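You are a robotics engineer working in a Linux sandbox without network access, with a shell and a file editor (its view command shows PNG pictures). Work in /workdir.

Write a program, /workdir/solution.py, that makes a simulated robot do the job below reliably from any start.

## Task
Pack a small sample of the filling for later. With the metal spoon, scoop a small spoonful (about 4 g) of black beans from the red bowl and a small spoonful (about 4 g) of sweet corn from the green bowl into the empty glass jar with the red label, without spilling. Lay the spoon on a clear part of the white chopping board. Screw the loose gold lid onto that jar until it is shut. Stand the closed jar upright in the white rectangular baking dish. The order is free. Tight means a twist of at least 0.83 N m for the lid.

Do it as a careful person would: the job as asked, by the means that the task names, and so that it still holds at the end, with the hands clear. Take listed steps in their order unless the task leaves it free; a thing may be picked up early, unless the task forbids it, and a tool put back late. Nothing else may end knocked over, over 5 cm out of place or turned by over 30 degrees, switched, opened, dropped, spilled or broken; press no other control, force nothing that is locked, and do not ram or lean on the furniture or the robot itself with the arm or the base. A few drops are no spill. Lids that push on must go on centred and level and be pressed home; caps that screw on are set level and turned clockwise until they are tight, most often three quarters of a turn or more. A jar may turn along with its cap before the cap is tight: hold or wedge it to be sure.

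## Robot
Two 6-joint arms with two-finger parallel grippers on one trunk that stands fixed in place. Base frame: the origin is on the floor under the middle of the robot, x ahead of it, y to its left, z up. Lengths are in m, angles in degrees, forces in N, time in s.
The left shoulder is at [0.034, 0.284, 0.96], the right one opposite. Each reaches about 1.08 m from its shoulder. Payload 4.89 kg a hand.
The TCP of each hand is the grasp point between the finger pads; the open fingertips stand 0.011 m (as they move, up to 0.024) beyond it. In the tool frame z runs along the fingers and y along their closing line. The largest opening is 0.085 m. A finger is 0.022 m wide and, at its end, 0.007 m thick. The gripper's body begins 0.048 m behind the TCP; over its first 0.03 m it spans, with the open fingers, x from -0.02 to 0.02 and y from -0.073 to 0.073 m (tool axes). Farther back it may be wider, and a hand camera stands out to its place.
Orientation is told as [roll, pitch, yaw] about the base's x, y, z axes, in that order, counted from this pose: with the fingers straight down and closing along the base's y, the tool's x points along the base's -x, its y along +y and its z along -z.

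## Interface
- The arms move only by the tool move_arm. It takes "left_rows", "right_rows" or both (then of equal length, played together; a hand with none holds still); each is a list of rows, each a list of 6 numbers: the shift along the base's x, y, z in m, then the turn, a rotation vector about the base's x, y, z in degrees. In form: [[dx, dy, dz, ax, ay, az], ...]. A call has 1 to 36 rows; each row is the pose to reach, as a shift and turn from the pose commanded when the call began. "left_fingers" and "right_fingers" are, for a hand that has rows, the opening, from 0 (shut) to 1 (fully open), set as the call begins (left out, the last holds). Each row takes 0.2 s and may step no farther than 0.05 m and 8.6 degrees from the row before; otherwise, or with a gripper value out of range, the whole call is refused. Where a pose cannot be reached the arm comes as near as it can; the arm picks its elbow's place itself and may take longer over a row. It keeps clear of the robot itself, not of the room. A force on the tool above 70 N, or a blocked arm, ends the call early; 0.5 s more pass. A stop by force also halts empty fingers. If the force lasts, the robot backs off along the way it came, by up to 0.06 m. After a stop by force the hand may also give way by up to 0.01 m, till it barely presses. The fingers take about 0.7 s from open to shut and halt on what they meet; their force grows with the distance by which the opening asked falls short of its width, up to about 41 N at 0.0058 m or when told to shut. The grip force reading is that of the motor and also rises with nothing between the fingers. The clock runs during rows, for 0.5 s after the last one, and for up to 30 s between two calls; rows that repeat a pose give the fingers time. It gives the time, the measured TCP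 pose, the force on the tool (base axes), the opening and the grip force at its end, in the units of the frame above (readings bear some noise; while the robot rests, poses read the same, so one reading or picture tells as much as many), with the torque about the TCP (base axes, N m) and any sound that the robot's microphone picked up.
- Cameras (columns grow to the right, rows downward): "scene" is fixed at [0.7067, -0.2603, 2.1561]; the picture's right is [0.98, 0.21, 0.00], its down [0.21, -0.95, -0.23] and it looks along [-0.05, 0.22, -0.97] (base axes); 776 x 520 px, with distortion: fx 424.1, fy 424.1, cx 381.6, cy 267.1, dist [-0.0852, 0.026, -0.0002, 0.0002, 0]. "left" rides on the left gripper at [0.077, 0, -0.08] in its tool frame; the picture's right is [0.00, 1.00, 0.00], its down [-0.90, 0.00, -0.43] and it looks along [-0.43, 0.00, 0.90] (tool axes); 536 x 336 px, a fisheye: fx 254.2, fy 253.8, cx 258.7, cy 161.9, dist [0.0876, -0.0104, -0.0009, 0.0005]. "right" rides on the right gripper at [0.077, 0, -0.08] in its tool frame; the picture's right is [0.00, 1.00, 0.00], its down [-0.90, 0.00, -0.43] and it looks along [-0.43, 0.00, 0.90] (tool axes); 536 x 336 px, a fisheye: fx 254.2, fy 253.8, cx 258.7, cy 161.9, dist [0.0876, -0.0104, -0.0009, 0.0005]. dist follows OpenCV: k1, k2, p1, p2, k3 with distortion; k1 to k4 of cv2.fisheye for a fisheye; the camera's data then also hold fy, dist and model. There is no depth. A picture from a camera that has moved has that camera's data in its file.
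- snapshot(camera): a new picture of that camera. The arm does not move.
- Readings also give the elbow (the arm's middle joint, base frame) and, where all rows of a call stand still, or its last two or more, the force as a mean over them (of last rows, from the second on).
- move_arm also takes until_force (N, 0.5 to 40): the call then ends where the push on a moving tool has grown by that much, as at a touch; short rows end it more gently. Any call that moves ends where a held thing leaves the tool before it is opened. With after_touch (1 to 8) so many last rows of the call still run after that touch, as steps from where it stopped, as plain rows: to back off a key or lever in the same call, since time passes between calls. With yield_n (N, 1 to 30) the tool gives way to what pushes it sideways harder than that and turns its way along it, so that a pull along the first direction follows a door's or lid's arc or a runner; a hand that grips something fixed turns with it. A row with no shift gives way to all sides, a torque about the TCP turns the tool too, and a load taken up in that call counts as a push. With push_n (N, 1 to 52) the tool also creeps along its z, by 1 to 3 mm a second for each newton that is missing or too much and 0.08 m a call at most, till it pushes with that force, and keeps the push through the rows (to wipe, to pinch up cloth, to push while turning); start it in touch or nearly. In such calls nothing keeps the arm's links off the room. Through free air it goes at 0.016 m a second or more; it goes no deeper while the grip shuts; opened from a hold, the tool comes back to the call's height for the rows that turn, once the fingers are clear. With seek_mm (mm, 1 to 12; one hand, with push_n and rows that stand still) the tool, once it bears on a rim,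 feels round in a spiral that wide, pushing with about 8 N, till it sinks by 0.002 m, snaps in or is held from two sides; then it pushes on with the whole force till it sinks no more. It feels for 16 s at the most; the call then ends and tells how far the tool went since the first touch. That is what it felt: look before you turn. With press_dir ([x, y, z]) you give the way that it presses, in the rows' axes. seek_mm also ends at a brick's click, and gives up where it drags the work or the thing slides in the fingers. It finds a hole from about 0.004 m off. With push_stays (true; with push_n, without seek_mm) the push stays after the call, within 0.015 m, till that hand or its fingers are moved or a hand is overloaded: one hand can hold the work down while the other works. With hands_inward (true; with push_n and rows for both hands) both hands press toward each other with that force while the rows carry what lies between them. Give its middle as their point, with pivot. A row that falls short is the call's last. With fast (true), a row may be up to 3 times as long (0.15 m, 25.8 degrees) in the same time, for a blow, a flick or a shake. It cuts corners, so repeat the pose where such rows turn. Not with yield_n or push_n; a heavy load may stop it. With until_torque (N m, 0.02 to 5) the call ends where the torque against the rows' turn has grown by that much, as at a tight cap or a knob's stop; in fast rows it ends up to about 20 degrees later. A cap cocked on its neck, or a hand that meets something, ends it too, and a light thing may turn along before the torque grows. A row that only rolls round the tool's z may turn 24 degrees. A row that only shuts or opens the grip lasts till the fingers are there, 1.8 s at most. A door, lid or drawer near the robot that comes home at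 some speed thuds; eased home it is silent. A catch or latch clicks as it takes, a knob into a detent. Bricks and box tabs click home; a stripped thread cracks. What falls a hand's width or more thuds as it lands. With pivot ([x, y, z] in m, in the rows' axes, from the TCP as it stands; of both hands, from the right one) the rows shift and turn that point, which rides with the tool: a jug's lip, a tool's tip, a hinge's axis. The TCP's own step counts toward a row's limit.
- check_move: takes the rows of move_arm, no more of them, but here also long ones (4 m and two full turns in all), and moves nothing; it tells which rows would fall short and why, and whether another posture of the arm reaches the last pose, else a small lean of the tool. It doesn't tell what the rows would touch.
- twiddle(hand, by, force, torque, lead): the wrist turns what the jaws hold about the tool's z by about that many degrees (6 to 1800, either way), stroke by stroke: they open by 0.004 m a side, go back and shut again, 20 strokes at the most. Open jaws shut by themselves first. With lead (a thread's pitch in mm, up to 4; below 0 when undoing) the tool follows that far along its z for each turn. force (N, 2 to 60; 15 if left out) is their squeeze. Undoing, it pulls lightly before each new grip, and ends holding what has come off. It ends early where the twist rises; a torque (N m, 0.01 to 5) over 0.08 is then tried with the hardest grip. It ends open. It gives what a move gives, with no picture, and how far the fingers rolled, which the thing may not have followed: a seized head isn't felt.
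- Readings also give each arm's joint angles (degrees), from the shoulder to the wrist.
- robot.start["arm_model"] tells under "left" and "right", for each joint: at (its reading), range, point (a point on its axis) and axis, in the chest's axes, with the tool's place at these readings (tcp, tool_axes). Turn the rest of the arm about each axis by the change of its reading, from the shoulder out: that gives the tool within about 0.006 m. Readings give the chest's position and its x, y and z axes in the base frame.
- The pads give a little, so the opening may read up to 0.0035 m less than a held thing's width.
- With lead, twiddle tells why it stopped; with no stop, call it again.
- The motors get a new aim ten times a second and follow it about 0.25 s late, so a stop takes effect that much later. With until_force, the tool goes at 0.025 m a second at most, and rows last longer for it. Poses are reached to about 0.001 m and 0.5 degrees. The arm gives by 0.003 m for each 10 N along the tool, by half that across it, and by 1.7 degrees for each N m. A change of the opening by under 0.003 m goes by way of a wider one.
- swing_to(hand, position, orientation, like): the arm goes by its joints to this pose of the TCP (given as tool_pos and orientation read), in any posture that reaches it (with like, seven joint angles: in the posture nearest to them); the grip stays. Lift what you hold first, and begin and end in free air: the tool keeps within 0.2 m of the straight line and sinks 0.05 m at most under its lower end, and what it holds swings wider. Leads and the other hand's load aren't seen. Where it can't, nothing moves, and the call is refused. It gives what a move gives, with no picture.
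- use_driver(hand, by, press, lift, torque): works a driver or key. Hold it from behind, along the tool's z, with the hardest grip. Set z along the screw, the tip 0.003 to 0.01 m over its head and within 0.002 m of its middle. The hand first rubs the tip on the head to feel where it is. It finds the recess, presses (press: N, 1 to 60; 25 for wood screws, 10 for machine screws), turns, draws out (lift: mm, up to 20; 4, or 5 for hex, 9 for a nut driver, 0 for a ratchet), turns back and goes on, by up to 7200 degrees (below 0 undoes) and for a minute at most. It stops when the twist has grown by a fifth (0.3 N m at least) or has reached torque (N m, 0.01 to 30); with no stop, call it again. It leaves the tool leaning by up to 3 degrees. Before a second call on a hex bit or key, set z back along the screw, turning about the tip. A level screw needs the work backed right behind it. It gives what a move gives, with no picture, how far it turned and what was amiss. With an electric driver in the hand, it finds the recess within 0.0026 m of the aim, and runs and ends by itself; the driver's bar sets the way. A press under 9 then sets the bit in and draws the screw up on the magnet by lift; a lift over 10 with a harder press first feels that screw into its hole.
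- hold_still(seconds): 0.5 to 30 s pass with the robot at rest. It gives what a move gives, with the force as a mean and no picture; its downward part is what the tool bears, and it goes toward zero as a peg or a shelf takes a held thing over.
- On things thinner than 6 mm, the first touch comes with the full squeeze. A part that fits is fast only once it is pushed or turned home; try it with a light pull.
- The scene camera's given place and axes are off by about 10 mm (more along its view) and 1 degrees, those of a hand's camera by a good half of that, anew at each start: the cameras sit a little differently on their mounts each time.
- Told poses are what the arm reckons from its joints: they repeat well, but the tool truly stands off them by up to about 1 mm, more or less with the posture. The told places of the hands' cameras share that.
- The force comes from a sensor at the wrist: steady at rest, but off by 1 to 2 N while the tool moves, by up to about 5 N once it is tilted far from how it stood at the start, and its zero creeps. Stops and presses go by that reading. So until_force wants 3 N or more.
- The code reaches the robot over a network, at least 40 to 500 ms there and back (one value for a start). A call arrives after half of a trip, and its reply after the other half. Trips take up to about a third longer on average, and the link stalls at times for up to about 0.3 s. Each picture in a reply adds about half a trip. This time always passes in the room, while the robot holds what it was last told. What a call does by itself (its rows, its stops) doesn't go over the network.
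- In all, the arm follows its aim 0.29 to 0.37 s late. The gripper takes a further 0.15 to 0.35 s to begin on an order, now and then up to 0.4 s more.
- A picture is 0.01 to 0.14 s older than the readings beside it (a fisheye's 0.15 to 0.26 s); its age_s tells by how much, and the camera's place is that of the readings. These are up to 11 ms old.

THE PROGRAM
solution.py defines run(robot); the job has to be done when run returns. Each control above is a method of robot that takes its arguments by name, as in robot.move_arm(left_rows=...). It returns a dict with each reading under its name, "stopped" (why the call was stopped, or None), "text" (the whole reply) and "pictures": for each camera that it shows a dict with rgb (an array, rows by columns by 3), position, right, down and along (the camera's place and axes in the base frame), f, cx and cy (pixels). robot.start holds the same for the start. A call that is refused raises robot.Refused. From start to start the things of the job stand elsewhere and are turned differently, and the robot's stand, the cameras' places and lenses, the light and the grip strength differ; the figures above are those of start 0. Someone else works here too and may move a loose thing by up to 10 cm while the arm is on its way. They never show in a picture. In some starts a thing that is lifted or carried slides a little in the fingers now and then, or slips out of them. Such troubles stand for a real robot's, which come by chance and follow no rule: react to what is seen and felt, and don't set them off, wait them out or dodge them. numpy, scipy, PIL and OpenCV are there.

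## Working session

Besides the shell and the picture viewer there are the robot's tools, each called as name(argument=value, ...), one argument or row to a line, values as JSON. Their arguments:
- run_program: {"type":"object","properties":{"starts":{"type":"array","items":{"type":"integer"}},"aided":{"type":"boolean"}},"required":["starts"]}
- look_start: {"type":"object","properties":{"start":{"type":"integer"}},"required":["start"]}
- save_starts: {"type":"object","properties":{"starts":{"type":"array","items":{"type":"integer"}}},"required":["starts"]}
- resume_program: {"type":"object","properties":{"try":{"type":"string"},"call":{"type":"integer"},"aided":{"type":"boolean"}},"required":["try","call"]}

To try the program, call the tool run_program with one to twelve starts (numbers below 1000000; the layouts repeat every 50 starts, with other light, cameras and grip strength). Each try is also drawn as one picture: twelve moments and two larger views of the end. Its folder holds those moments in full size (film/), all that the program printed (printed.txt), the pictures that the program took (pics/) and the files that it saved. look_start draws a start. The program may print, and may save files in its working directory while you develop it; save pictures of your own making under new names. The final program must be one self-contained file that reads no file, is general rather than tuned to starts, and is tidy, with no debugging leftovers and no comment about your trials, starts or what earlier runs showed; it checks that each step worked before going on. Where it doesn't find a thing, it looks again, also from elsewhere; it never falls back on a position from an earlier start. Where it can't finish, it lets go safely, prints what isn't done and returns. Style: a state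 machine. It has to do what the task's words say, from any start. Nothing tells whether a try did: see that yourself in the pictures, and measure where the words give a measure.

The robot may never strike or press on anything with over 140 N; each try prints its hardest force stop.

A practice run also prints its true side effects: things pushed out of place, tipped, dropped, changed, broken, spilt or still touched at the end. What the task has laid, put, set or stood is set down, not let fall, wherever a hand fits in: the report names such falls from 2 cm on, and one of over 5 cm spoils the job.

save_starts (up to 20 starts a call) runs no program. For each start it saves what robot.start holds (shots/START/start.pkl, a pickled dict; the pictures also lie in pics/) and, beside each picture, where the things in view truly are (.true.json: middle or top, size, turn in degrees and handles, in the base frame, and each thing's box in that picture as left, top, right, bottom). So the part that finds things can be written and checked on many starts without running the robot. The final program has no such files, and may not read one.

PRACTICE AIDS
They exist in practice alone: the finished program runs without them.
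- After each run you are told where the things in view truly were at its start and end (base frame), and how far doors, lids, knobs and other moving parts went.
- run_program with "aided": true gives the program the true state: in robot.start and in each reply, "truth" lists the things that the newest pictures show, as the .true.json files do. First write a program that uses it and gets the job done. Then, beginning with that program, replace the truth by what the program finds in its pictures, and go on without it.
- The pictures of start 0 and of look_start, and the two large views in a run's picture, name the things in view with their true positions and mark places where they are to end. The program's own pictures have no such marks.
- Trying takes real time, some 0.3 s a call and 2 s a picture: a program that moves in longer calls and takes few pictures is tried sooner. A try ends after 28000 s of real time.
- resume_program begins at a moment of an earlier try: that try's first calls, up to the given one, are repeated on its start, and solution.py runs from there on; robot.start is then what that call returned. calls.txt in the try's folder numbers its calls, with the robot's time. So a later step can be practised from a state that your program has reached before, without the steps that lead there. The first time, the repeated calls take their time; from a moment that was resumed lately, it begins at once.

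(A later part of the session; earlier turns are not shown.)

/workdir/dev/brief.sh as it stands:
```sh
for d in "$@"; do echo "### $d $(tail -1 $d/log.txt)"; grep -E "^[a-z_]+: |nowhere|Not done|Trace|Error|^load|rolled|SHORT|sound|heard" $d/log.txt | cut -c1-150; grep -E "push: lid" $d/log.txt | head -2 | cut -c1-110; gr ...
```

run_program(
  starts=[58,64,69,110],
)

```text
start 58: the program ran to its end; ended at 451 s after 106 calls; force stops 0; side effects: dessert spoon is still touched; picture: runs/025_start58/film.png
truly, at the start (base frame, m): spoon middle [0.612, 0.396, 0.919], turned 83.0 degrees; bean bowl middle [0.476, 0.431, 0.947], turned 141.0 degrees; sauce jar middle [0.438, -0.142, 0.989], turned 100.0 degrees; corn bowl middle [0.596, -0.052, 0.946], turned -107.0 degrees; chopping board top [0.86, -0.22, 0.919], turned -88.0 degrees; dish top [0.86, 0.218, 0.916], turned 163.0 degrees; lid middle [0.5, -0.25, 0.917], turned -90.0 degrees
truly, at the end (base frame, m): spoon middle [0.342, -0.409, 1.227], turned 120.0 degrees; bean bowl middle [0.476, 0.431, 0.947], turned 141.0 degrees; sauce jar middle [0.438, -0.142, 0.989], turned 100.0 degrees; corn bowl middle [0.596, -0.052, 0.946], turned -107.0 degrees; chopping board top [0.86, -0.22, 0.919], turned -88.0 degrees; dish top [0.86, 0.218, 0.916], turned 163.0 degrees; lid middle [0.5, -0.25, 0.917], turned -90.0 degrees; jalapeno piece middle [0.821, -0.261, 0.928], turned -113.0 degrees; jalapeno piece middle [0.812, -0.281, 0.923], turned -91.0 degrees; jalapeno piece middle [0.85, -0.178, 0.928], turned -99.0 degrees; jalapeno piece middle [0.833, -0.264, 0.932], turned -88.0 degrees; jalapeno piece middle [0.846, -0.199, 0.922], turned -90.0 degrees; jalapeno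 piece middle [0.849, -0.191, 0.926], turned -68.0 degrees; jalapeno piece middle [0.858, -0.171, 0.922], turned -89.0 degrees; jalapeno piece middle [0.863, -0.196, 0.929], turned 175.0 degrees; frying pan middle [0.55, -0.701, 0.998], turned -90.0 degrees
truly, parts that move: top drawer unit drawer slides from 0 (shut) to 475 (open) mm: 0 at the start, 0 to 0 on the way, 0 at the end; gas range front left knob turns from 0 (shut) to 160 (open) degrees: 0 at the start, 0 to 0 on the way, 0 at the end
[]

start 64: the program ran to its end; ended at 303 s after 113 calls; force stops 0; side effects: none; picture: runs/025_start64/film.png
truly, at the start (base frame, m): spoon middle [0.609, 0.36, 0.919], turned 155.0 degrees; bean bowl middle [0.688, 0.215, 0.947], turned -8.0 degrees; sauce jar middle [0.651, -0.151, 0.989], turned -123.0 degrees; corn bowl middle [0.731, -0.292, 0.946], turned -170.0 degrees; chopping board top [0.96, -0.27, 0.919], turned -88.0 degrees; dish top [0.978, 0.208, 0.916], turned -10.0 degrees; lid middle [0.6, -0.3, 0.917], turned -90.0 degrees
truly, at the end (base frame, m): spoon middle [0.673, 0.156, 0.982], turned 84.0 degrees; bean bowl middle [0.688, 0.215, 0.947], turned -8.0 degrees; sauce jar middle [0.651, -0.151, 0.989], turned -123.0 degrees; corn bowl middle [0.731, -0.292, 0.946], turned -170.0 degrees; chopping board top [0.96, -0.27, 0.919], turned -88.0 degrees; dish top [0.978, 0.208, 0.916], turned -10.0 degrees; lid middle [0.6, -0.3, 0.917], turned -90.0 degrees; jalapeno piece middle [0.906, -0.318, 0.922], turned -93.0 degrees; jalapeno piece middle [0.912, -0.331, 0.923], turned -91.0 degrees; jalapeno piece middle [0.916, -0.296, 0.928], turned -124.0 degrees; jalapeno piece middle [0.915, -0.313, 0.922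], turned -89.0 degrees; jalapeno piece middle [0.915, -0.338, 0.922], turned -91.0 degrees; jalapeno piece middle [0.921, -0.311, 0.928], turned -113.0 degrees; jalapeno piece middle [0.922, -0.303, 0.926], turned -80.0 degrees; jalapeno piece middle [0.924, -0.32, 0.926], turned -82.0 degrees; jalapeno piece middle [0.926, -0.287, 0.927], turned -87.0 degrees
truly, parts that move: top drawer unit drawer slides from 0 (shut) to 475 (open) mm: 0 at the start, 0 to 0 on the way, 0 at the end
[]

start 69: the program ran to its end; ended at 456 s after 173 calls; force stops 0; side effects: none; picture: runs/025_start69/film.png
truly, at the start (base frame, m): spoon middle [0.699, 0.349, 0.919], turned 108.0 degrees; bean bowl middle [0.582, 0.128, 0.947], turned 84.0 degrees; sauce jar middle [0.73, 0.046, 0.989], turned 70.0 degrees; corn bowl middle [0.728, -0.184, 0.946], turned -161.0 degrees; chopping board top [0.96, -0.27, 0.919], turned -88.0 degrees; dish top [0.947, 0.182, 0.916], turned 78.0 degrees; lid middle [0.6, -0.3, 0.917], turned -90.0 degrees
truly, at the end (base frame, m): spoon middle [0.882, -0.246, 0.928], turned 77.0 degrees; bean bowl middle [0.582, 0.128, 0.947], turned 84.0 degrees; sauce jar middle [0.924, 0.187, 0.995], turned 134.0 degrees; corn bowl middle [0.728, -0.184, 0.946], turned -161.0 degrees; chopping board top [0.96, -0.27, 0.919], turned -88.0 degrees; lid middle [0.924, 0.187, 1.071], turned 167.0 degrees; baking dish middle [0.947, 0.182, 0.94], turned 78.0 degrees; jalapeno piece middle [0.987, -0.19, 0.923], turned -90.0 degrees; chopping board middle [0.96, -0.25, 0.914], turned -88.0 degrees; jalapeno piece middle [0.921, -0.312, 0.928], turned -113.0 degrees; jalapeno piece middle [0.933, -0.315, 0.932], turned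 -87.0 degrees; jalapeno piece middle [0.941, -0.327, 0.923], turned -90.0 degrees; jalapeno piece middle [1.047, -0.295, 0.922], turned -91.0 degrees; lid middle [1.285, -0.015, 1.004], turned -102.0 degrees; cumin jar middle [1.285, -0.015, 0.96], turned -102.0 degrees; whole jalapeno middle [1.124, -0.309, 0.922], turned -92.0 degrees
truly, parts that move: top drawer unit drawer slides from 0 (shut) to 475 (open) mm: 0 at the start, 0 to 0 on the way, 0 at the end; dial turns from 0 (shut) to 355 (open) degrees: 0 at the start, 0 to 0 on the way, 0 at the end
['beans in the jar', 'corn in the jar', 'jar in the dish', 'lid tight', 'spoon on the board']

start 110: the program ran to its end; ended at 537 s after 210 calls; force stops 0; side effects: none; picture: runs/025_start110/film.png
truly, at the start (base frame, m): spoon middle [0.657, 0.524, 0.919], turned -5.0 degrees; bean bowl middle [0.595, 0.359, 0.947], turned 6.0 degrees; sauce jar middle [0.646, 0.152, 0.989], turned 171.0 degrees; corn bowl middle [0.697, -0.122, 0.946], turned 11.0 degrees; chopping board top [0.96, -0.27, 0.919], turned -88.0 degrees; dish top [0.949, 0.213, 0.916], turned 66.0 degrees; lid middle [0.6, -0.3, 0.917], turned -90.0 degrees
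truly, at the end (base frame, m): spoon middle [0.881, -0.228, 0.928], turned 78.0 degrees; bean bowl middle [0.595, 0.359, 0.947], turned 6.0 degrees; sauce jar middle [0.93, 0.221, 0.995], turned 149.0 degrees; corn bowl middle [0.67, -0.14, 0.946], turned 18.0 degrees; chopping board top [0.96, -0.27, 0.919], turned -88.0 degrees; lid middle [0.93, 0.221, 1.07], turned 68.0 degrees; baking dish middle [0.949, 0.213, 0.94], turned 66.0 degrees; jalapeno piece middle [0.987, -0.19, 0.923], turned -90.0 degrees; chopping board middle [0.96, -0.25, 0.914], turned -88.0 degrees; jalapeno piece middle [1.047, -0.295, 0.922], turned -91.0 degrees; lid middle [1.285, -0.015, 1.004], turned -102.0 degrees; cumin jar middle [1.285, -0.015, 0.96], turned -102.0 degrees; lid middle [1.3, -0.1, 1.004], turned -85.0 degrees
truly, parts that move: top drawer unit drawer slides from 0 (shut) to 475 (open) mm: 0 at the start, 0 to 0 on the way, 0 at the end; dial turns from 0 (shut) to 355 (open) degrees: 0 at the start, 0 to 0 on the way, 0 at the end
['beans in the jar', 'corn in the jar', 'jar in the dish', 'lid tight', 'spoon on the board']
```

```bash
cd /workdir; sh dev/brief.sh runs/025_start58 runs/025_start64 runs/025_start69 runs/025_start110 | cut -c1-420
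```

```text
### runs/025_start58 end t=451
load bean bowl black depth 0.0050 -> 0.03 g (24)
  111 SHORT right miss [-14. -12.  39.] at [0.3602, 0.3333, 1.0973] [-14.9, 29.0, -159.5] q [60.6, 29.3, 0.0, 72.6, 133.8, 96.1, -145.5] ['right hand 
load bean bowl black depth 0.0050 -> 4.10 g (630)
load jar black depth 0.0050 -> 2.68 g (474)
load jar black depth 0.0050 -> 0.00 g (0)
load IN JAR black 2.02 g
load bean bowl black depth 0.0050 -> 0.01 g (11)
  161 SHORT right miss [28. 23. 35.] at [0.3645, 0.3384, 1.0994] [-13.7, 25.4, -158.8] q [60.0, 31.0, 0.0, 67.8, 127.1, 94.4, -145.4] ['right hand out
scoop: the right arm fell short of its goal
  162 SHORT right miss [ -0.   0. -40.] at [0.3644, 0.3385, 1.0994] [-13.7, 25.5, -158.8] q [60.0, 31.0, 0.0, 67.8, 127.2, 94.4, -145.4] ['right hand 
load bean bowl black depth 0.0050 -> 0.02 g (16)
load bean bowl black depth 0.0050 -> 1.45 g (315)
load jar black depth 0.0050 -> 0.07 g (41)
load jar black depth 0.0050 -> 0.00 g (0)
load IN JAR black 2.17 g
load bean bowl black depth 0.0050 -> 0.60 g (175)
load bean bowl black depth 0.0050 -> 0.50 g (155)
load bean bowl black depth 0.0057 -> 0.39 g (132)
load bean bowl black depth 0.0066 -> 1.18 g (274)
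load jar black depth 0.0066 -> 0.31 g (113)
load jar black depth 0.0066 -> 0.27 g (103)
load IN JAR black 2.88 g
move_jar: no hand can carry the jar
move_jar: no hand can carry the jar
move_jar: no hand can carry the jar
move_jar: no hand can carry the jar
move_jar: no hand can carry the jar
move_jar: no hand can carry the jar
Not done: beans in the jar, corn in the jar, spoon on the board, lid tight, jar in the dish
survey pick_spoon pass_spoon scoop pour scoop recover scoop pour scoop pour scoop move_jar recover scoop move_jar recover scoop move_jar recover scoop move_jar recover scoop move_jar recover scoop move_jar recover give_up 
### runs/025_start64 end t=302
pass_spoon: the spoon has left the left hand
load bean bowl black depth 0.0050 -> 0.00 g (0)
load bean bowl black depth 0.0050 -> 2.33 g (432)
load bean bowl black depth 0.0062 -> 2.29 g (427)
scoop: the spoon has left the right hand
the spoon is nowhere to be seen
Not done: beans in the jar, corn in the jar, spoon on the board, lid tight, jar in the dish
survey pick_spoon pass_spoon recover pick_spoon pass_spoon scoop recover give_up 
### runs/025_start69 end t=456
pick_spoon: the spoon is not squarely between the fingers
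load bean bowl black depth 0.0050 -> 0.14 g (67)
load bean bowl black depth 0.0050 -> 2.64 g (469)
load bean bowl black depth 0.0060 -> 1.57 g (331)
load bean bowl black depth 0.0077 -> 2.49 g (452)
load bean bowl black depth 0.0087 -> 3.67 g (585)
load jar black depth 0.0087 -> 2.32 g (431)
load jar black depth 0.0087 -> 0.00 g (0)
load IN JAR black 3.68 g
load corn bowl yellow depth 0.0050 -> 0.00 g (0)
load corn bowl yellow depth 0.0050 -> 3.42 g (576)
load jar yellow depth 0.0050 -> 3.12 g (542)
load jar yellow depth 0.0050 -> 0.00 g (0)
load IN JAR yellow 3.32 g
  368 SHORT right miss [-1. -0. -3.] at [0.6995, -0.0007, 1.0775] [-0.3, 0.0, -0.3] q [23.3, 38.1, 0.0, 48.2, 86.2, 90.3, 23.5] ["right joints allow a
  rolled 79.0 3 gaps 0.0727 0.0747
  push: lid at 0.0114 [4.4, -3.6, 7.7] [-0.02, -0.19, 0.03] [-0.7  1.7]
  push: lid at 0.0119 [2.8, -3.2, 4.6] [0.05, 0.01, 0.02] [-1.1  1.8]
survey pick_spoon recover pick_spoon pass_spoon scoop pour scoop move_jar scoop pour lay_spoon hold_jar pick_lid set_lid tighten grip_jar carry_jar 
### runs/025_start110 end t=537
load bean bowl black depth 0.0050 -> 0.04 g (28)
load bean bowl black depth 0.0050 -> 3.58 g (575)
load jar black depth 0.0050 -> 2.55 g (459)
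load jar black depth 0.0050 -> 0.00 g (0)
load IN JAR black 4.82 g
load corn bowl yellow depth 0.0050 -> 0.00 g (0)
load corn bowl yellow depth 0.0050 -> 2.71 g (494)
load corn bowl yellow depth 0.0059 -> 2.84 g (509)
load corn bowl yellow depth 0.0067 -> 6.44 g (879)
load corn bowl yellow depth 0.0050 -> 0.00 g (0)
load corn bowl yellow depth 0.0050 -> 3.38 g (572)
load jar yellow depth 0.0050 -> 2.64 g (484)
load jar yellow depth 0.0050 -> 0.00 g (0)
load IN JAR yellow 5.46 g
lay_spoon: the spoon has left the right hand
  447 SHORT right miss [-2.  4. -2.] at [0.5953, 0.1801, 1.079] [0.7, 0.2, 0.2] q [38.5, 45.9, 0.0, 34.6, 80.7, 89.3, 38.3] ["right joints allow a tur
  rolled 61.0 3 gaps 0.0753 0.074
  push: lid at 0.0074 [3.3, -6.2, 8.3] [-0.14, -0.2, 0.02] [-2.3  1.7]
  push: lid at 0.0079 [5.0, -6.3, 6.4] [-0.15, -0.08, 0.06] [-1.8  1.6]
survey pick_spoon pass_spoon scoop pour scoop scoop pour lay_spoon recover pick_spoon shift_spoon pick_spoon pass_spoon lay_spoon hold_jar move_jar hold_jar pick_lid set_lid tighten grip_jar carry_jar 
```

```bash
cd /workdir; grep -E "SHORT" runs/025_start58/log.txt | cut -c1-700; grep -E "SHORT" runs/025_start69/log.txt runs/025_start110/log.txt| cut -c1-600; sed -n 1,200p runs/025_start58/trace.txt | awk '$3=="scoop"' | head -12 | cut -c1-220
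```

```text
  111 SHORT right miss [-14. -12.  39.] at [0.3602, 0.3333, 1.0973] [-14.9, 29.0, -159.5] q [60.6, 29.3, 0.0, 72.6, 133.8, 96.1, -145.5] ['right hand out of reach, approached as far as the arm can: row 12 (row 12: the arm would meet the other arm; short by 0.009 m and 5.0 degrees)', "right joints allow a turn about the tool's z of: [320.0, -20.0]"]
  161 SHORT right miss [28. 23. 35.] at [0.3645, 0.3384, 1.0994] [-13.7, 25.4, -158.8] q [60.0, 31.0, 0.0, 67.8, 127.1, 94.4, -145.4] ['right hand out of reach, approached as far as the arm can: row 10 (row 10: the arm would meet the other arm; short by 0.007 m and 5.0 degrees)', "right joints allow a turn about the tool's z of: [320.0, 0.0]"]
  162 SHORT right miss [ -0.   0. -40.] at [0.3644, 0.3385, 1.0994] [-13.7, 25.5, -158.8] q [60.0, 31.0, 0.0, 67.8, 127.2, 94.4, -145.4] ['right hand out of reach, approached as far as the arm can: row 2 (row 2: the arm would meet the other arm; short by 0.007 m and 0.0 degrees)', "right joints allow a turn about the tool's z of: [320.0, 0.0]"]
runs/025_start69/log.txt:  368 SHORT right miss [-1. -0. -3.] at [0.6995, -0.0007, 1.0775] [-0.3, 0.0, -0.3] q [23.3, 38.1, 0.0, 48.2, 86.2, 90.3, 23.5] ["right joints allow a turn about the tool's z of: [150.0, -190.0]"]
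runs/025_start110/log.txt:  447 SHORT right miss [-2.  4. -2.] at [0.5953, 0.1801, 1.079] [0.7, 0.2, 0.2] q [38.5, 45.9, 0.0, 34.6, 80.7, 89.3, 38.3] ["right joints allow a turn about the tool's z of: [130.0, -210.0]"]
33 88.7 scoop left 9 row [-0.2274  0.0555  0.1365  0.      0.     15.    ] {} -> [0.3907, 0.4798, 1.2383] [0.2, -15.0, -70.2] F [0.1, 0.4, -0.9] [-0.07, 0.02, -0.01] gap 0.0853 0.0 
34 94.5 scoop right 24 row [  -0.0465    0.0003    0.067   -17.8707 -145.8278   85.3146] {} -> [0.5821, 0.3165, 1.0999] [6.7, -60.0, 61.0] F [-4.8, 0.4, 0.3] [-0.04, -0.27, -0.65] gap 0.0119 37.2 
35 100.2 scoop right 24 row [  -0.2458    0.0004   -0.0324  -87.3102 -121.1296   81.5372] {} -> [0.336, 0.3171, 1.0681] [0.3, 61.8, -139.7] F [-5.1, -0.5, 0.3] [0.01, -0.25, -0.43] gap 0.0119 37.0 
36 105.1 scoop left 20 row [  0.0974  -0.008   -0.1871   7.0729  81.4327 112.1994] {} -> [0.488, 0.4718, 1.0513] [-0.2, 51.9, 59.8] F [-0.1, 3.5, -0.3] [-0.37, 0.04, 0.24] gap 0.0853 0.1 
39 111.0 scoop right 18 row [ 0.0379  0.0286 -0.0097 -7.7599 34.3048 -8.2659] {} -> [0.3602, 0.3333, 1.0973] [-14.9, 29.0, -159.5] F [-2.1, -0.3, 0.4] [-0.01, -0.19, -0.14] gap 0.0119 36.9 
40 115.4 scoop right 18 row [ -0.022   -0.018   -0.0321  20.2485 -23.9604   0.0825] {} -> [0.3385, 0.3157, 1.0656] [-33.7, 57.5, -172.4] F [-5.0, -0.6, -0.5] [0.08, -0.3, -0.48] gap 0.0119 37.0 
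53 150.8 scoop right 14 row [ 0.1004  0.493  -0.0616 -3.1634 -0.5912 30.1095] {} -> [0.3383, 0.3167, 1.0668] [-28.1, 58.1, -167.5] F [-5.7, -0.6, -0.1] [0.02, -0.32, -0.53] gap 0.0119 36.2 
54 155.1 scoop left 17 row [ -0.0253   0.5867  -0.0741 -35.1668  24.9364  47.7912] {} -> [0.4677, 0.4789, 1.051] [0.5, 52.2, 80.2] F [-0.7, 3.1, -0.8] [-0.37, -0.01, 0.16] gap 0.0853 0.0 
57 160.9 scoop right 31 row [-0.0023 -0.0015 -0.003   3.4694  0.5925 -0.3658] {} -> [0.3645, 0.3384, 1.0994] [-13.7, 25.4, -158.8] F [-2.1, -0.4, 0.2] [0.02, -0.21, -0.13] gap 0.0119 36.7 
61 168.1 scoop right 8 row [  0.0202  -0.0639  -0.0356  27.6535 -23.1982  19.2363] {} -> [0.3844, 0.2741, 1.0634] [-34.4, 58.1, -153.2] F [-5.3, 0.5, 0.0] [-0.03, -0.25, -0.72] gap 0.0119 36.6 
62 170.2 scoop left 5 row [  0.0164  -0.0721  -0.0458   0.0101  -0.2667 -19.7845] {} -> [0.4943, 0.4647, 1.0512] [-0.1, 51.9, 60.1] F [0.0, 2.8, -1.3] [-0.39, 0.11, 0.16] gap 0.0853 0.2 
65 179.8 scoop right 31 row [ 0.0016  0.0002  0.0033  1.0376  2.972  -0.5888] {} -> [0.3861, 0.2747, 1.0664] [-38.5, 55.8, -157.3] F [-5.0, 1.0, 0.2] [-0.09, -0.22, -0.75] gap 0.0119 36.9 
```

```bash
cd /workdir; cut -c1-170 runs/025_start64/log.txt | sed -n 9,70p; awk '$3!="survey"' runs/025_start64/trace.txt | head -32 | sed -E 's/ +/ /g' | cut -c1-250
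```

```text
  39 locate spoon True views [8, 9] best 0.91 rest 0.91 0.81 0.76 [0.6074 0.3598] 155 
== pick_spoon t=39 call=18
  58 locate spoon True views [10] best 0.98 rest 0.98 0.98 0.64 [0.6079 0.3601] 155 
== pass_spoon t=67 call=24
  71 stop [move_arm] stopped in row 10 (left hand): the held thing left the tool; the comma L [0.5501 0.4059 1.0347] [-0.2 -0.2 -0.8] R [ 0.6203 -0.2404  1.1704] [ 0.2 -0
pass_spoon: the spoon has left the left hand
== recover t=71 call=25
  78 locate spoon True views [11] best 1.08 rest 1.08 0.61 0.61 [0.5662 0.3274] 102 
== pick_spoon t=78 call=29
  83 locate spoon True views [12] best 0.94 rest 0.94 0.94 0.56 [0.5665 0.3269] 102 
== pass_spoon t=92 call=35
  101 refit spoon 0.57 views [13, 14] shift [-1.9 -4.2 -2. ] turn [-30.    3.7  -1. ] 
== scoop t=113 call=43
  121 refit spoon 0.83 views [15, 16] shift [ 1.8  0.6 -3. ] turn [16.5 -5.2  0.4] 
  121 locate bean bowl True views [15, 16] best 1.19 rest 1.19 1.19 0.24 [0.687  0.2145] 0 
load bean bowl black depth 0.0050 -> 0.00 g (0)
  133 refit spoon 0.80 views [17, 18] shift [0.6 1.1 4.9] turn [ 0.  3. -1.] 
  133 locate bean bowl True views [17, 18] best 1.22 rest 1.22 1.22 0.24 [0.687  0.2143] 0 
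load bean bowl black depth 0.0050 -> 2.33 g (432)
  143 refit spoon 0.76 views [19, 20] shift [-0.1  1.3  0.6] turn [ 6.   1.1 -0.1] 
  143 locate bean bowl True views [19, 20] best 1.26 rest 1.26 1.26 0.31 [0.687  0.2145] 0 
load bean bowl black depth 0.0062 -> 2.29 g (427)
scoop: the spoon has left the right hand
== recover t=153 call=55
  159 locate spoon False views [21] best 0.78 rest 0.78 0.73 0.69 
  162 locate spoon False views [21, 22] best 0.66 rest 0.66 0.64 0.63 
  166 locate spoon False views [22, 23] best 0.54 rest 0.54 0.49 0.48 
  170 locate spoon False views [23, 24] best 0.53 rest 0.51 0.48 0.48 
  213 locate spoon False views [31, 32] best 0.58 rest 0.56 0.56 0.55 
  259 locate spoon False views [39, 40] best 0.73 rest 0.73 0.73 0.68 
  302 locate spoon False views [47, 48] best 0.62 rest 0.62 0.56 0.56 
the spoon is nowhere to be seen
== give_up t=302 call=113
Not done: beans in the jar, corn in the jar, spoon on the board, lid tight, jar in the dish
end t=302
19 57.9 pick_spoon left 12 row [ -0.0131 0.1209 -0.1646 -17.3234 -9.0587 74.1039] {'left_fingers': 0.4235294117647058} -> [0.6071, 0.36, 1.0054] [-0.1, -0.1, -25.2] F [-0.3, -0.6, -0.3] [0.08, -0.05, 0.01] gap 0.036 0.0 
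21 60.8 pick_spoon left 4 row [ 0.0008 0.0001 -0.04 0.133 0.048 0.0751] {} -> [0.6073, 0.3604, 0.9656] [-0.1, 0.0, -25.2] F [-0.6, -0.2, -1.5] [0.03, -0.08, 0.02] gap 0.036 0.1 
22 63.1 pick_spoon left 6 row [ 0.0006 -0.0003 -0.0302 0.0905 -0.0425 0.075 ] {'until_force': 7} -> [0.6084, 0.3603, 0.9352] [-0.1, -0.1, -25.2] F [-0.1, -0.6, 0.0] [0.08, -0.01, 0.01] gap 0.036 0.0 
23 64.8 pick_spoon left 1 row [0. 0. 0. 0. 0. 0.] {'left_fingers': 0.0} -> [0.6084, 0.3603, 0.9352] [-0.1, -0.1, -25.2] F [-0.1, -0.7, -0.1] [0.09, 0.0, 0.0] gap 0.0076 44.4 
24 66.9 pick_spoon left 6 row [-0.0005 -0.0002 0.0302 0.133 0.048 0.0751] {} -> [0.6072, 0.3604, 0.9652] [0.4, 0.1, -25.2] F [0.5, -0.3, -1.5] [0.05, 0.07, -0.01] gap 0.0076 44.7 
25 70.6 pass_spoon left 10 row [ -0.0577 0.0459 0.0695 -13.2012 -8.7016 -59.4922] {} -> [0.5501, 0.4059, 1.0347] [0.1, -15.2, -84.9] F [-0.2, -0.2, -0.8] [-0.01, 0.0, 0.04] gap 0.0 36.3 stopped in row 10 (left hand): the held thing left the tool; the
26 72.3 recover left 1 row [0. 0. 0. 0. 0. 0.] {'left_fingers': 0.3529411764705882} -> [0.5501, 0.4058, 1.0347] [0.1, -15.2, -84.9] F [-0.2, -0.5, -0.5] [0.03, -0.01, 0.03] gap 0.0299 0.1 
27 74.3 recover left 6 row [-0.0019 0.0196 0.0724 0. 0. 0. ] {} -> [0.5477, 0.4257, 1.1074] [0.2, -15.2, -84.9] F [0.8, -0.3, -0.4] [0.02, 0.11, -0.01] gap 0.0299 0.1 
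28 77.9 recover left 13 row [ -0.1126 -0.0929 0.0208 46.9946 -24.1704 -60.666 ] {} -> [0.4359, 0.3329, 1.1283] [-0.2, 34.8, -150.3] F [0.8, -3.1, -0.2] [0.45, 0.04, 0.2] gap 0.0299 0.0 
30 82.8 pick_spoon left 13 row [ 0.1303 -0.0055 -0.1229 -34.0327 14.9435 70.1215] {'left_fingers': 0.4235294117647058} -> [0.5663, 0.3273, 1.0049] [0.0, 0.1, -77.7] F [-0.1, -0.6, -0.6] [0.09, -0.01, 0.01] gap 0.036 0.0 
32 85.8 pick_spoon left 4 row [ 0.0002 -0.0004 -0.0395 -0.0977 -0.0211 -0.2375] {} -> [0.566, 0.3268, 0.966] [0.0, 0.1, -77.7] F [0.0, -1.0, -0.6] [0.14, 0.01, 0.01] gap 0.036 0.0 
33 88.1 pick_spoon left 6 row [ 0.0005 0.0001 -0.0306 -0.0977 -0.0211 -0.2375] {'until_force': 7} -> [0.5664, 0.3268, 0.9353] [0.0, 0.1, -78.3] F [-0.4, -1.0, -0.1] [0.14, -0.06, 0.01] gap 0.036 0.1 
34 89.8 pick_spoon left 1 row [0. 0. 0. 0. 0. 0.] {'left_fingers': 0.0} -> [0.5664, 0.3268, 0.9355] [0.0, 0.1, -78.2] F [-0.9, -1.4, -0.4] [0.19, -0.11, 0.01] gap 0.0076 44.0 
35 92.0 pick_spoon left 6 row [ 0.0001 0.0001 0.0299 -0.0978 -0.0207 0.2625] {} -> [0.5669, 0.3267, 0.9652] [0.1, 0.1, -77.7] F [-0.4, -0.9, -0.7] [0.11, -0.06, -0.01] gap 0.0076 43.9 
36 94.3 pass_spoon left 6 row [ -0.0175 -0.12 0.0694 -14.9533 -2.1742 -7.2707] {} -> [0.5495, 0.2071, 1.0344] [-0.2, -15.3, -85.1] F [0.4, 0.0, -0.3] [-0.02, 0.08, 0.02] gap 0.0076 45.0 
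37 100.7 pass_spoon right 26 row [ -0.0595 0.3157 -0.104 7.4286 -57.9272 165.221 ] {'right_fingers': 0.47058823529411764} -> [0.5608, 0.0758, 1.0666] [-0.2, 56.5, -85.2] F [0.9, -0.5, -0.8] [0.13, 0.11, 0.02] gap 0.04 0.2 
40 107.0 pass_spoon right 13 row [ -0.0056 0.0405 -0.0255 -0.895 -29.2959 6.8265] {} -> [0.5552, 0.1159, 1.041] [41.1, 43.0, -46.0] F [1.0, -1.2, -0.1] [0.11, 0.1, 0.05] gap 0.04 0.0 
41 108.7 pass_spoon right 1 row [0. 0. 0. 0. 0. 0.] {'right_fingers': 0.0} -> [0.5551, 0.1157, 1.0408] [41.1, 43.0, -46.0] F [-0.3, -1.4, -0.3] [0.1, 0.06, -0.01] gap 0.0119 44.7 
42 110.8 pass_spoon left 1 row [0. 0. 0. 0. 0. 0.] {'left_fingers': 1.0} -> [0.5497, 0.2073, 1.0342] [-0.1, -15.4, -84.9] F [0.2, 0.8, -0.1] [-0.12, 0.05, 0.03] gap 0.085 0.1 
43 112.8 pass_spoon left 6 row [-0.0015 0.0185 0.0675 -0. 0. 0. ] {} -> [0.5472, 0.2258, 1.1017] [-0.1, -15.4, -84.9] F [0.5, -0.3, 0.1] [0.03, 0.09, 0.01] gap 0.085 0.0 
44 116.0 scoop right 9 row [ 0.0401 -0.0591 0.0268 15.3039 27.107 -39.8345] {} -> [0.5956, 0.0566, 1.0677] [0.3, 62.1, -120.0] F [0.1, 0.1, -1.0] [0.0, 0.05, -0.1] gap 0.0119 45.0 
45 121.3 scoop left 22 row [ 0.159 0.0215 -0.0498 18.7754 84.4425 123.6578] {} -> [0.7071, 0.2472, 1.052] [-0.2, 52.4, 59.8] F [0.5, 1.8, -0.4] [-0.24, 0.13, 0.16] gap 0.085 0.1 
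48 128.5 scoop right 18 row [ 0.0241 0.0498 0.0017 -39.7974 5.4652 6.903 ] {} -> [0.6187, 0.1062, 1.0697] [13.2, 23.1, -103.7] F [0.4, -0.4, -0.4] [0.06, 0.05, -0.03] gap 0.0119 45.0 
49 133.0 scoop right 18 row [ -0.0262 -0.0461 0.0082 27.7712 -16.1778 0.181 ] {} -> [0.5928, 0.0602, 1.0774] [28.1, 53.0, -94.0] F [0.0, 0.0, -0.7] [-0.02, 0.07, -0.1] gap 0.0119 45.1 
52 142.8 scoop right 31 row [ 0.0006 -0.0041 -0.0088 2.9274 -1.2907 1.0332] {} -> [0.594, 0.0561, 1.0685] [30.0, 56.4, -91.1] F [0.3, 0.0, -1.0] [0.0, 0.06, -0.08] gap 0.0119 44.7 
55 152.9 scoop right 32 row [-0. -0.0006 -0.0024 -2.3615 -5.7175 0.8098] {} -> [0.5938, 0.0561, 1.0663] [39.7, 53.7, -82.7] F [0.1, -1.0, -0.9] [0.08, 0.05, -0.03] gap 0.0029 39.7 
56 154.6 recover right 1 row [0. 0. 0. 0. 0. 0.] {'right_fingers': 0.38705882352941173} -> [0.5938, 0.0561, 1.0661] [39.7, 53.7, -82.7] F [-0.2, -1.0, -0.1] [0.07, 0.04, -0.04] gap 0.0328 0.0 
57 156.8 recover right 6 row [-0.0416 -0.0522 0.0342 -0. -0. -0. ] {} -> [0.5521, 0.0035, 1.1] [39.7, 53.7, -82.7] F [0.5, -0.2, -1.2] [0.14, -0.01, -0.05] gap 0.0328 0.0 
58 158.8 recover left 5 row [-0.0006 0.0009 0.0759 15.1189 -8.6139 0.159 ] {} -> [0.7064, 0.2478, 1.1281] [-0.3, 34.8, 59.7] F [1.0, 1.9, 0.0] [-0.26, 0.17, 0.06] gap 0.085 0.0 
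60 162.4 recover left 6 row [ -0.0158 0.0747 -0.0582 -18.613 7.999 14.928 ] {} -> [0.6905, 0.3227, 1.0702] [0.4, 55.0, 75.5] F [1.8, 1.2, 0.3] [-0.11, 0.19, -0.06] gap 0.085 0.0 
62 166.3 recover right 7 row [ 0.0207 0.0129 0.0279 -11.8702 31.1929 -8.363 ] {} -> [0.5721, 0.0163, 1.1284] [-0.2, 34.7, -120.0] F [0.1, -0.5, -0.5] [0.1, 0.03, -0.06] gap 0.0328 0.1 
64 169.9 recover right 5 row [ -0.0311 -0.055 -0.0585 17.509 -10.2734 -0.1418] {} -> [0.5412, -0.0384, 1.0698] [0.6, 54.9, -119.6] F [0.1, -0.9, -0.1] [0.08, 0.06, -0.03] gap 0.0328 0.0 
```

View /workdir/runs/025_start64/film.png

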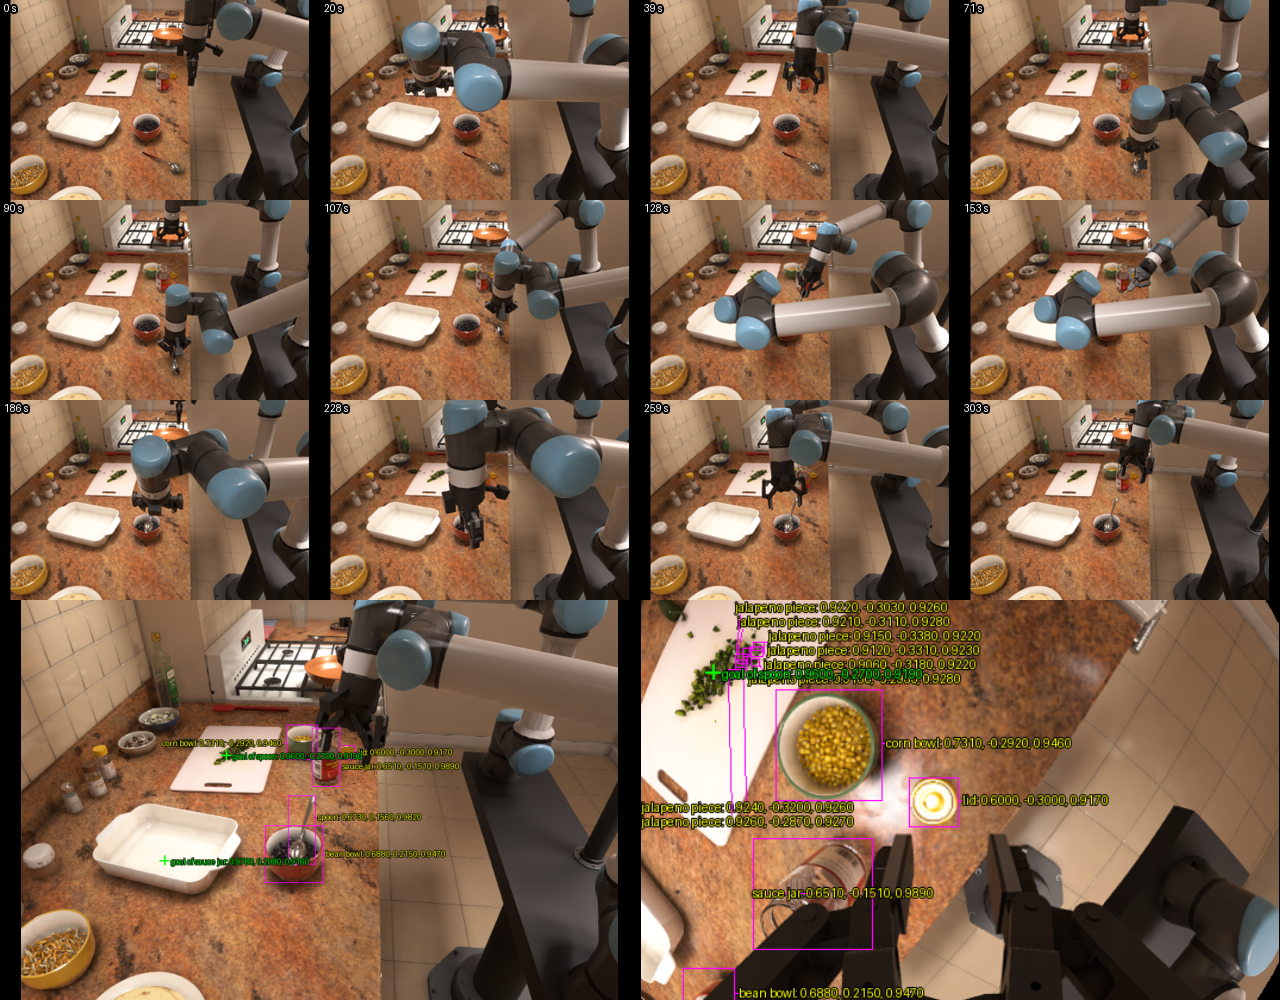

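```bash
cd /workdir; cat dev/off.py | head -60; ls runs/025_start64/pics | grep png | sed -n 8,30p | tr '\n' ' '; cat dev/mont.py
```

```text
"""offline helpers"""
import glob, json, os, sys, time, pickle
from PIL import Image
for _f in sorted(glob.glob('/workdir/dev/parts/*.py')): exec(compile(open(_f).read(),_f,'exec'))
np.set_printoptions(suppress=True,precision=4,linewidth=200)
def loadpic(f):
    d=json.load(open(f[:-4]+'.json')); d['rgb']=np.array(Image.open(f).convert('RGB')); return d
def loadrun(d):
    """views of a run, with the log's entries"""
    log=pickle.load(open(glob.glob(d+'/**/log.pkl',recursive=True)[0],'rb')); out=[]
    fs=[f for f in sorted(glob.glob(d+'/pics/*.png')) if 'scene' not in f]
    for e in log['views']:
        for f in fs:
            if e['hand'] in os.path.basename(f) and np.allclose(json.load(open(f[:-4]+'.json'))['position'],e['origin'],atol=1e-6) and np.array(Image.open(f).convert('RGB')).sum()==e['sum']:
                v=View(loadpic(f),e['hand'],e['err'],e['balls']); v.file=f; v.log=e; v.tag=e['tag']; out.append(v); fs.remove(f); break
        else: print('no picture for',e['tag'])
    return out,log
def plane(v,o,ex,ey,w,h,res):
    a,b=np.meshgrid((np.arange(w)-w/2)*res,(np.arange(h)-h/2)*res)
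    return v.sample(np.array(o)+a[...,None]*np.array(ex)+b[...,None]*np.array(ey))[0].astype(np.uint8)
from cam0 import grid
def save(im,f='/tmp/a.png'): Image.fromarray(np.clip(im,0,255).astype(np.uint8)).save(f)
def tile(ims,cols):
    h=max(i.shape[0] for i in ims);w=max(i.shape[1] for i in ims)
    out=np.zeros((h*((len(ims)+cols-1)//cols),w*cols,3),np.uint8)
    for k,i in enumerate(ims):
        if i.ndim==2: i=np.dstack([i]*3)
        out[(k//cols)*h:(k//cols)*h+i.shape[0],(k%cols)*w:(k%cols)*w+i.shape[1]]=np.clip(i,0,255)
    return out
NAMES={'bean bowl':'beans','corn bowl':'corn','sauce jar':'jar','lid':'lid','spoon':'spoon','chopping board':'board','dish':'dish'}
def true_things(s):
    T={}
    for f in glob.glob(f'/workdir/shots/{s%50}/pics/*.true.json'):
        for t in json.load(open(f))['things']: T[NAMES[t['name']]]=frame(at_height(t.get('centre') or t['top'],0.91),attitude(t['yaw']))
    if 'lid' not in T: T['lid']=frame(spot(T['board'])+[-0.36,-0.03,0],attitude(-90))
    return T
class FakeRobot:
    """kinematic stand-in"""
    class Refused(Exception): pass
    def __init__(s,k):
        s.start=pickle.load(open(f'/workdir/shots/{k}/start.pkl','rb')); s.r=dict(s.start); s.rows=0; s.calls=0
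    def move_arm(s,**a):
        for n in('left','right'):
            if n+'_rows' in a:
                rows=np.array(a[n+'_rows']); s.rows+=len(rows); s.calls+=1; assert len(rows)<=36,len(rows)
                P=np.array([np.eye(4)]+[frame(r[:3],Rotation.from_rotvec(r[3:],True).as_matrix()) for r in rows]); l,t=strides(P)
                assert l.max()<=0.05 and t.max()<=8.6,(l,t)
                s.r[n+'_tool_pos']=np.array(s.r[n+'_tool_pos'])+rows[-1,:3]
                s.r[n+'_orientation']=(Rotation.from_rotvec(rows[-1,3:],True)*Rotation.from_euler('xyz',s.r[n+'_orientation'],True)).as_euler('xyz',True)
                if n+'_fingers' in a: s.r[n+'_finger_gap']=a[n+'_fingers']*0.085
        return dict(s.r)
def fake(k):
    room=Room(0.91); link=Link(FakeRobot(k)); L,R=Arm(link,'left',room),Arm(link,'right',room); L.partner,R.partner=R,L
    for n,p in true_things(k).items(): getattr(room,n).rest=p
    return room,L,R
def dataset():
    D={}
    for k,(vl,e,z) in pickle.load(open('/tmp/data.pkl','rb')).items():
        vs=[]
        for f,l in vl:
009_left.png 012_right.png 015_left.png 017_right.png 020_left.png 023_right.png 026_left.png 038_left.png 040_left.png 050_left.png 051_right.png 061_left.png 062_right.png 066_left.png 067_right.png 070_left.png 071_right.png 077_left.png 080_left.png 082_right.png 084_right.png 087_left.png 089_right.png #!/usr/bin/env python3
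"""mont.py out.png cols scale files..."""
import sys
from PIL import Image, ImageDraw
import os
out,cols,scale=sys.argv[1],int(sys.argv[2]),float(sys.argv[3])
fs=sys.argv[4:]
ims=[Image.open(f).convert('RGB') for f in fs]
w=int(max(i.width for i in ims)*scale); h=int(max(i.height for i in ims)*scale)
rows=(len(ims)+cols-1)//cols
W=Image.new('RGB',(w*cols,h*rows))
for k,(f,i) in enumerate(zip(fs,ims)):
    j=i.resize((int(i.width*scale),int(i.height*scale)),Image.LANCZOS)
    d=ImageDraw.Draw(j); parts=f.split('/')
    lab=os.path.basename(f)
    for p in parts:
        if '_start' in p: lab=p+' '+lab
    d.rectangle([0,0,6*len(lab)+4,11],fill=(0,0,0)); d.text((2,0),lab,fill=(255,255,0))
    W.paste(j,((k%cols)*w,(k//cols)*h))
W.save(out)
```

```bash
cd /workdir; P=runs/025_start64/pics; python3 dev/mont.py /tmp/a.png 3 1 $P/038_left.png $P/040_left.png $P/050_left.png $P/051_right.png $P/061_left.png $P/062_right.png $P/070_left.png $P/071_right.png $P/077_left.png
```

```text
(no output)
```

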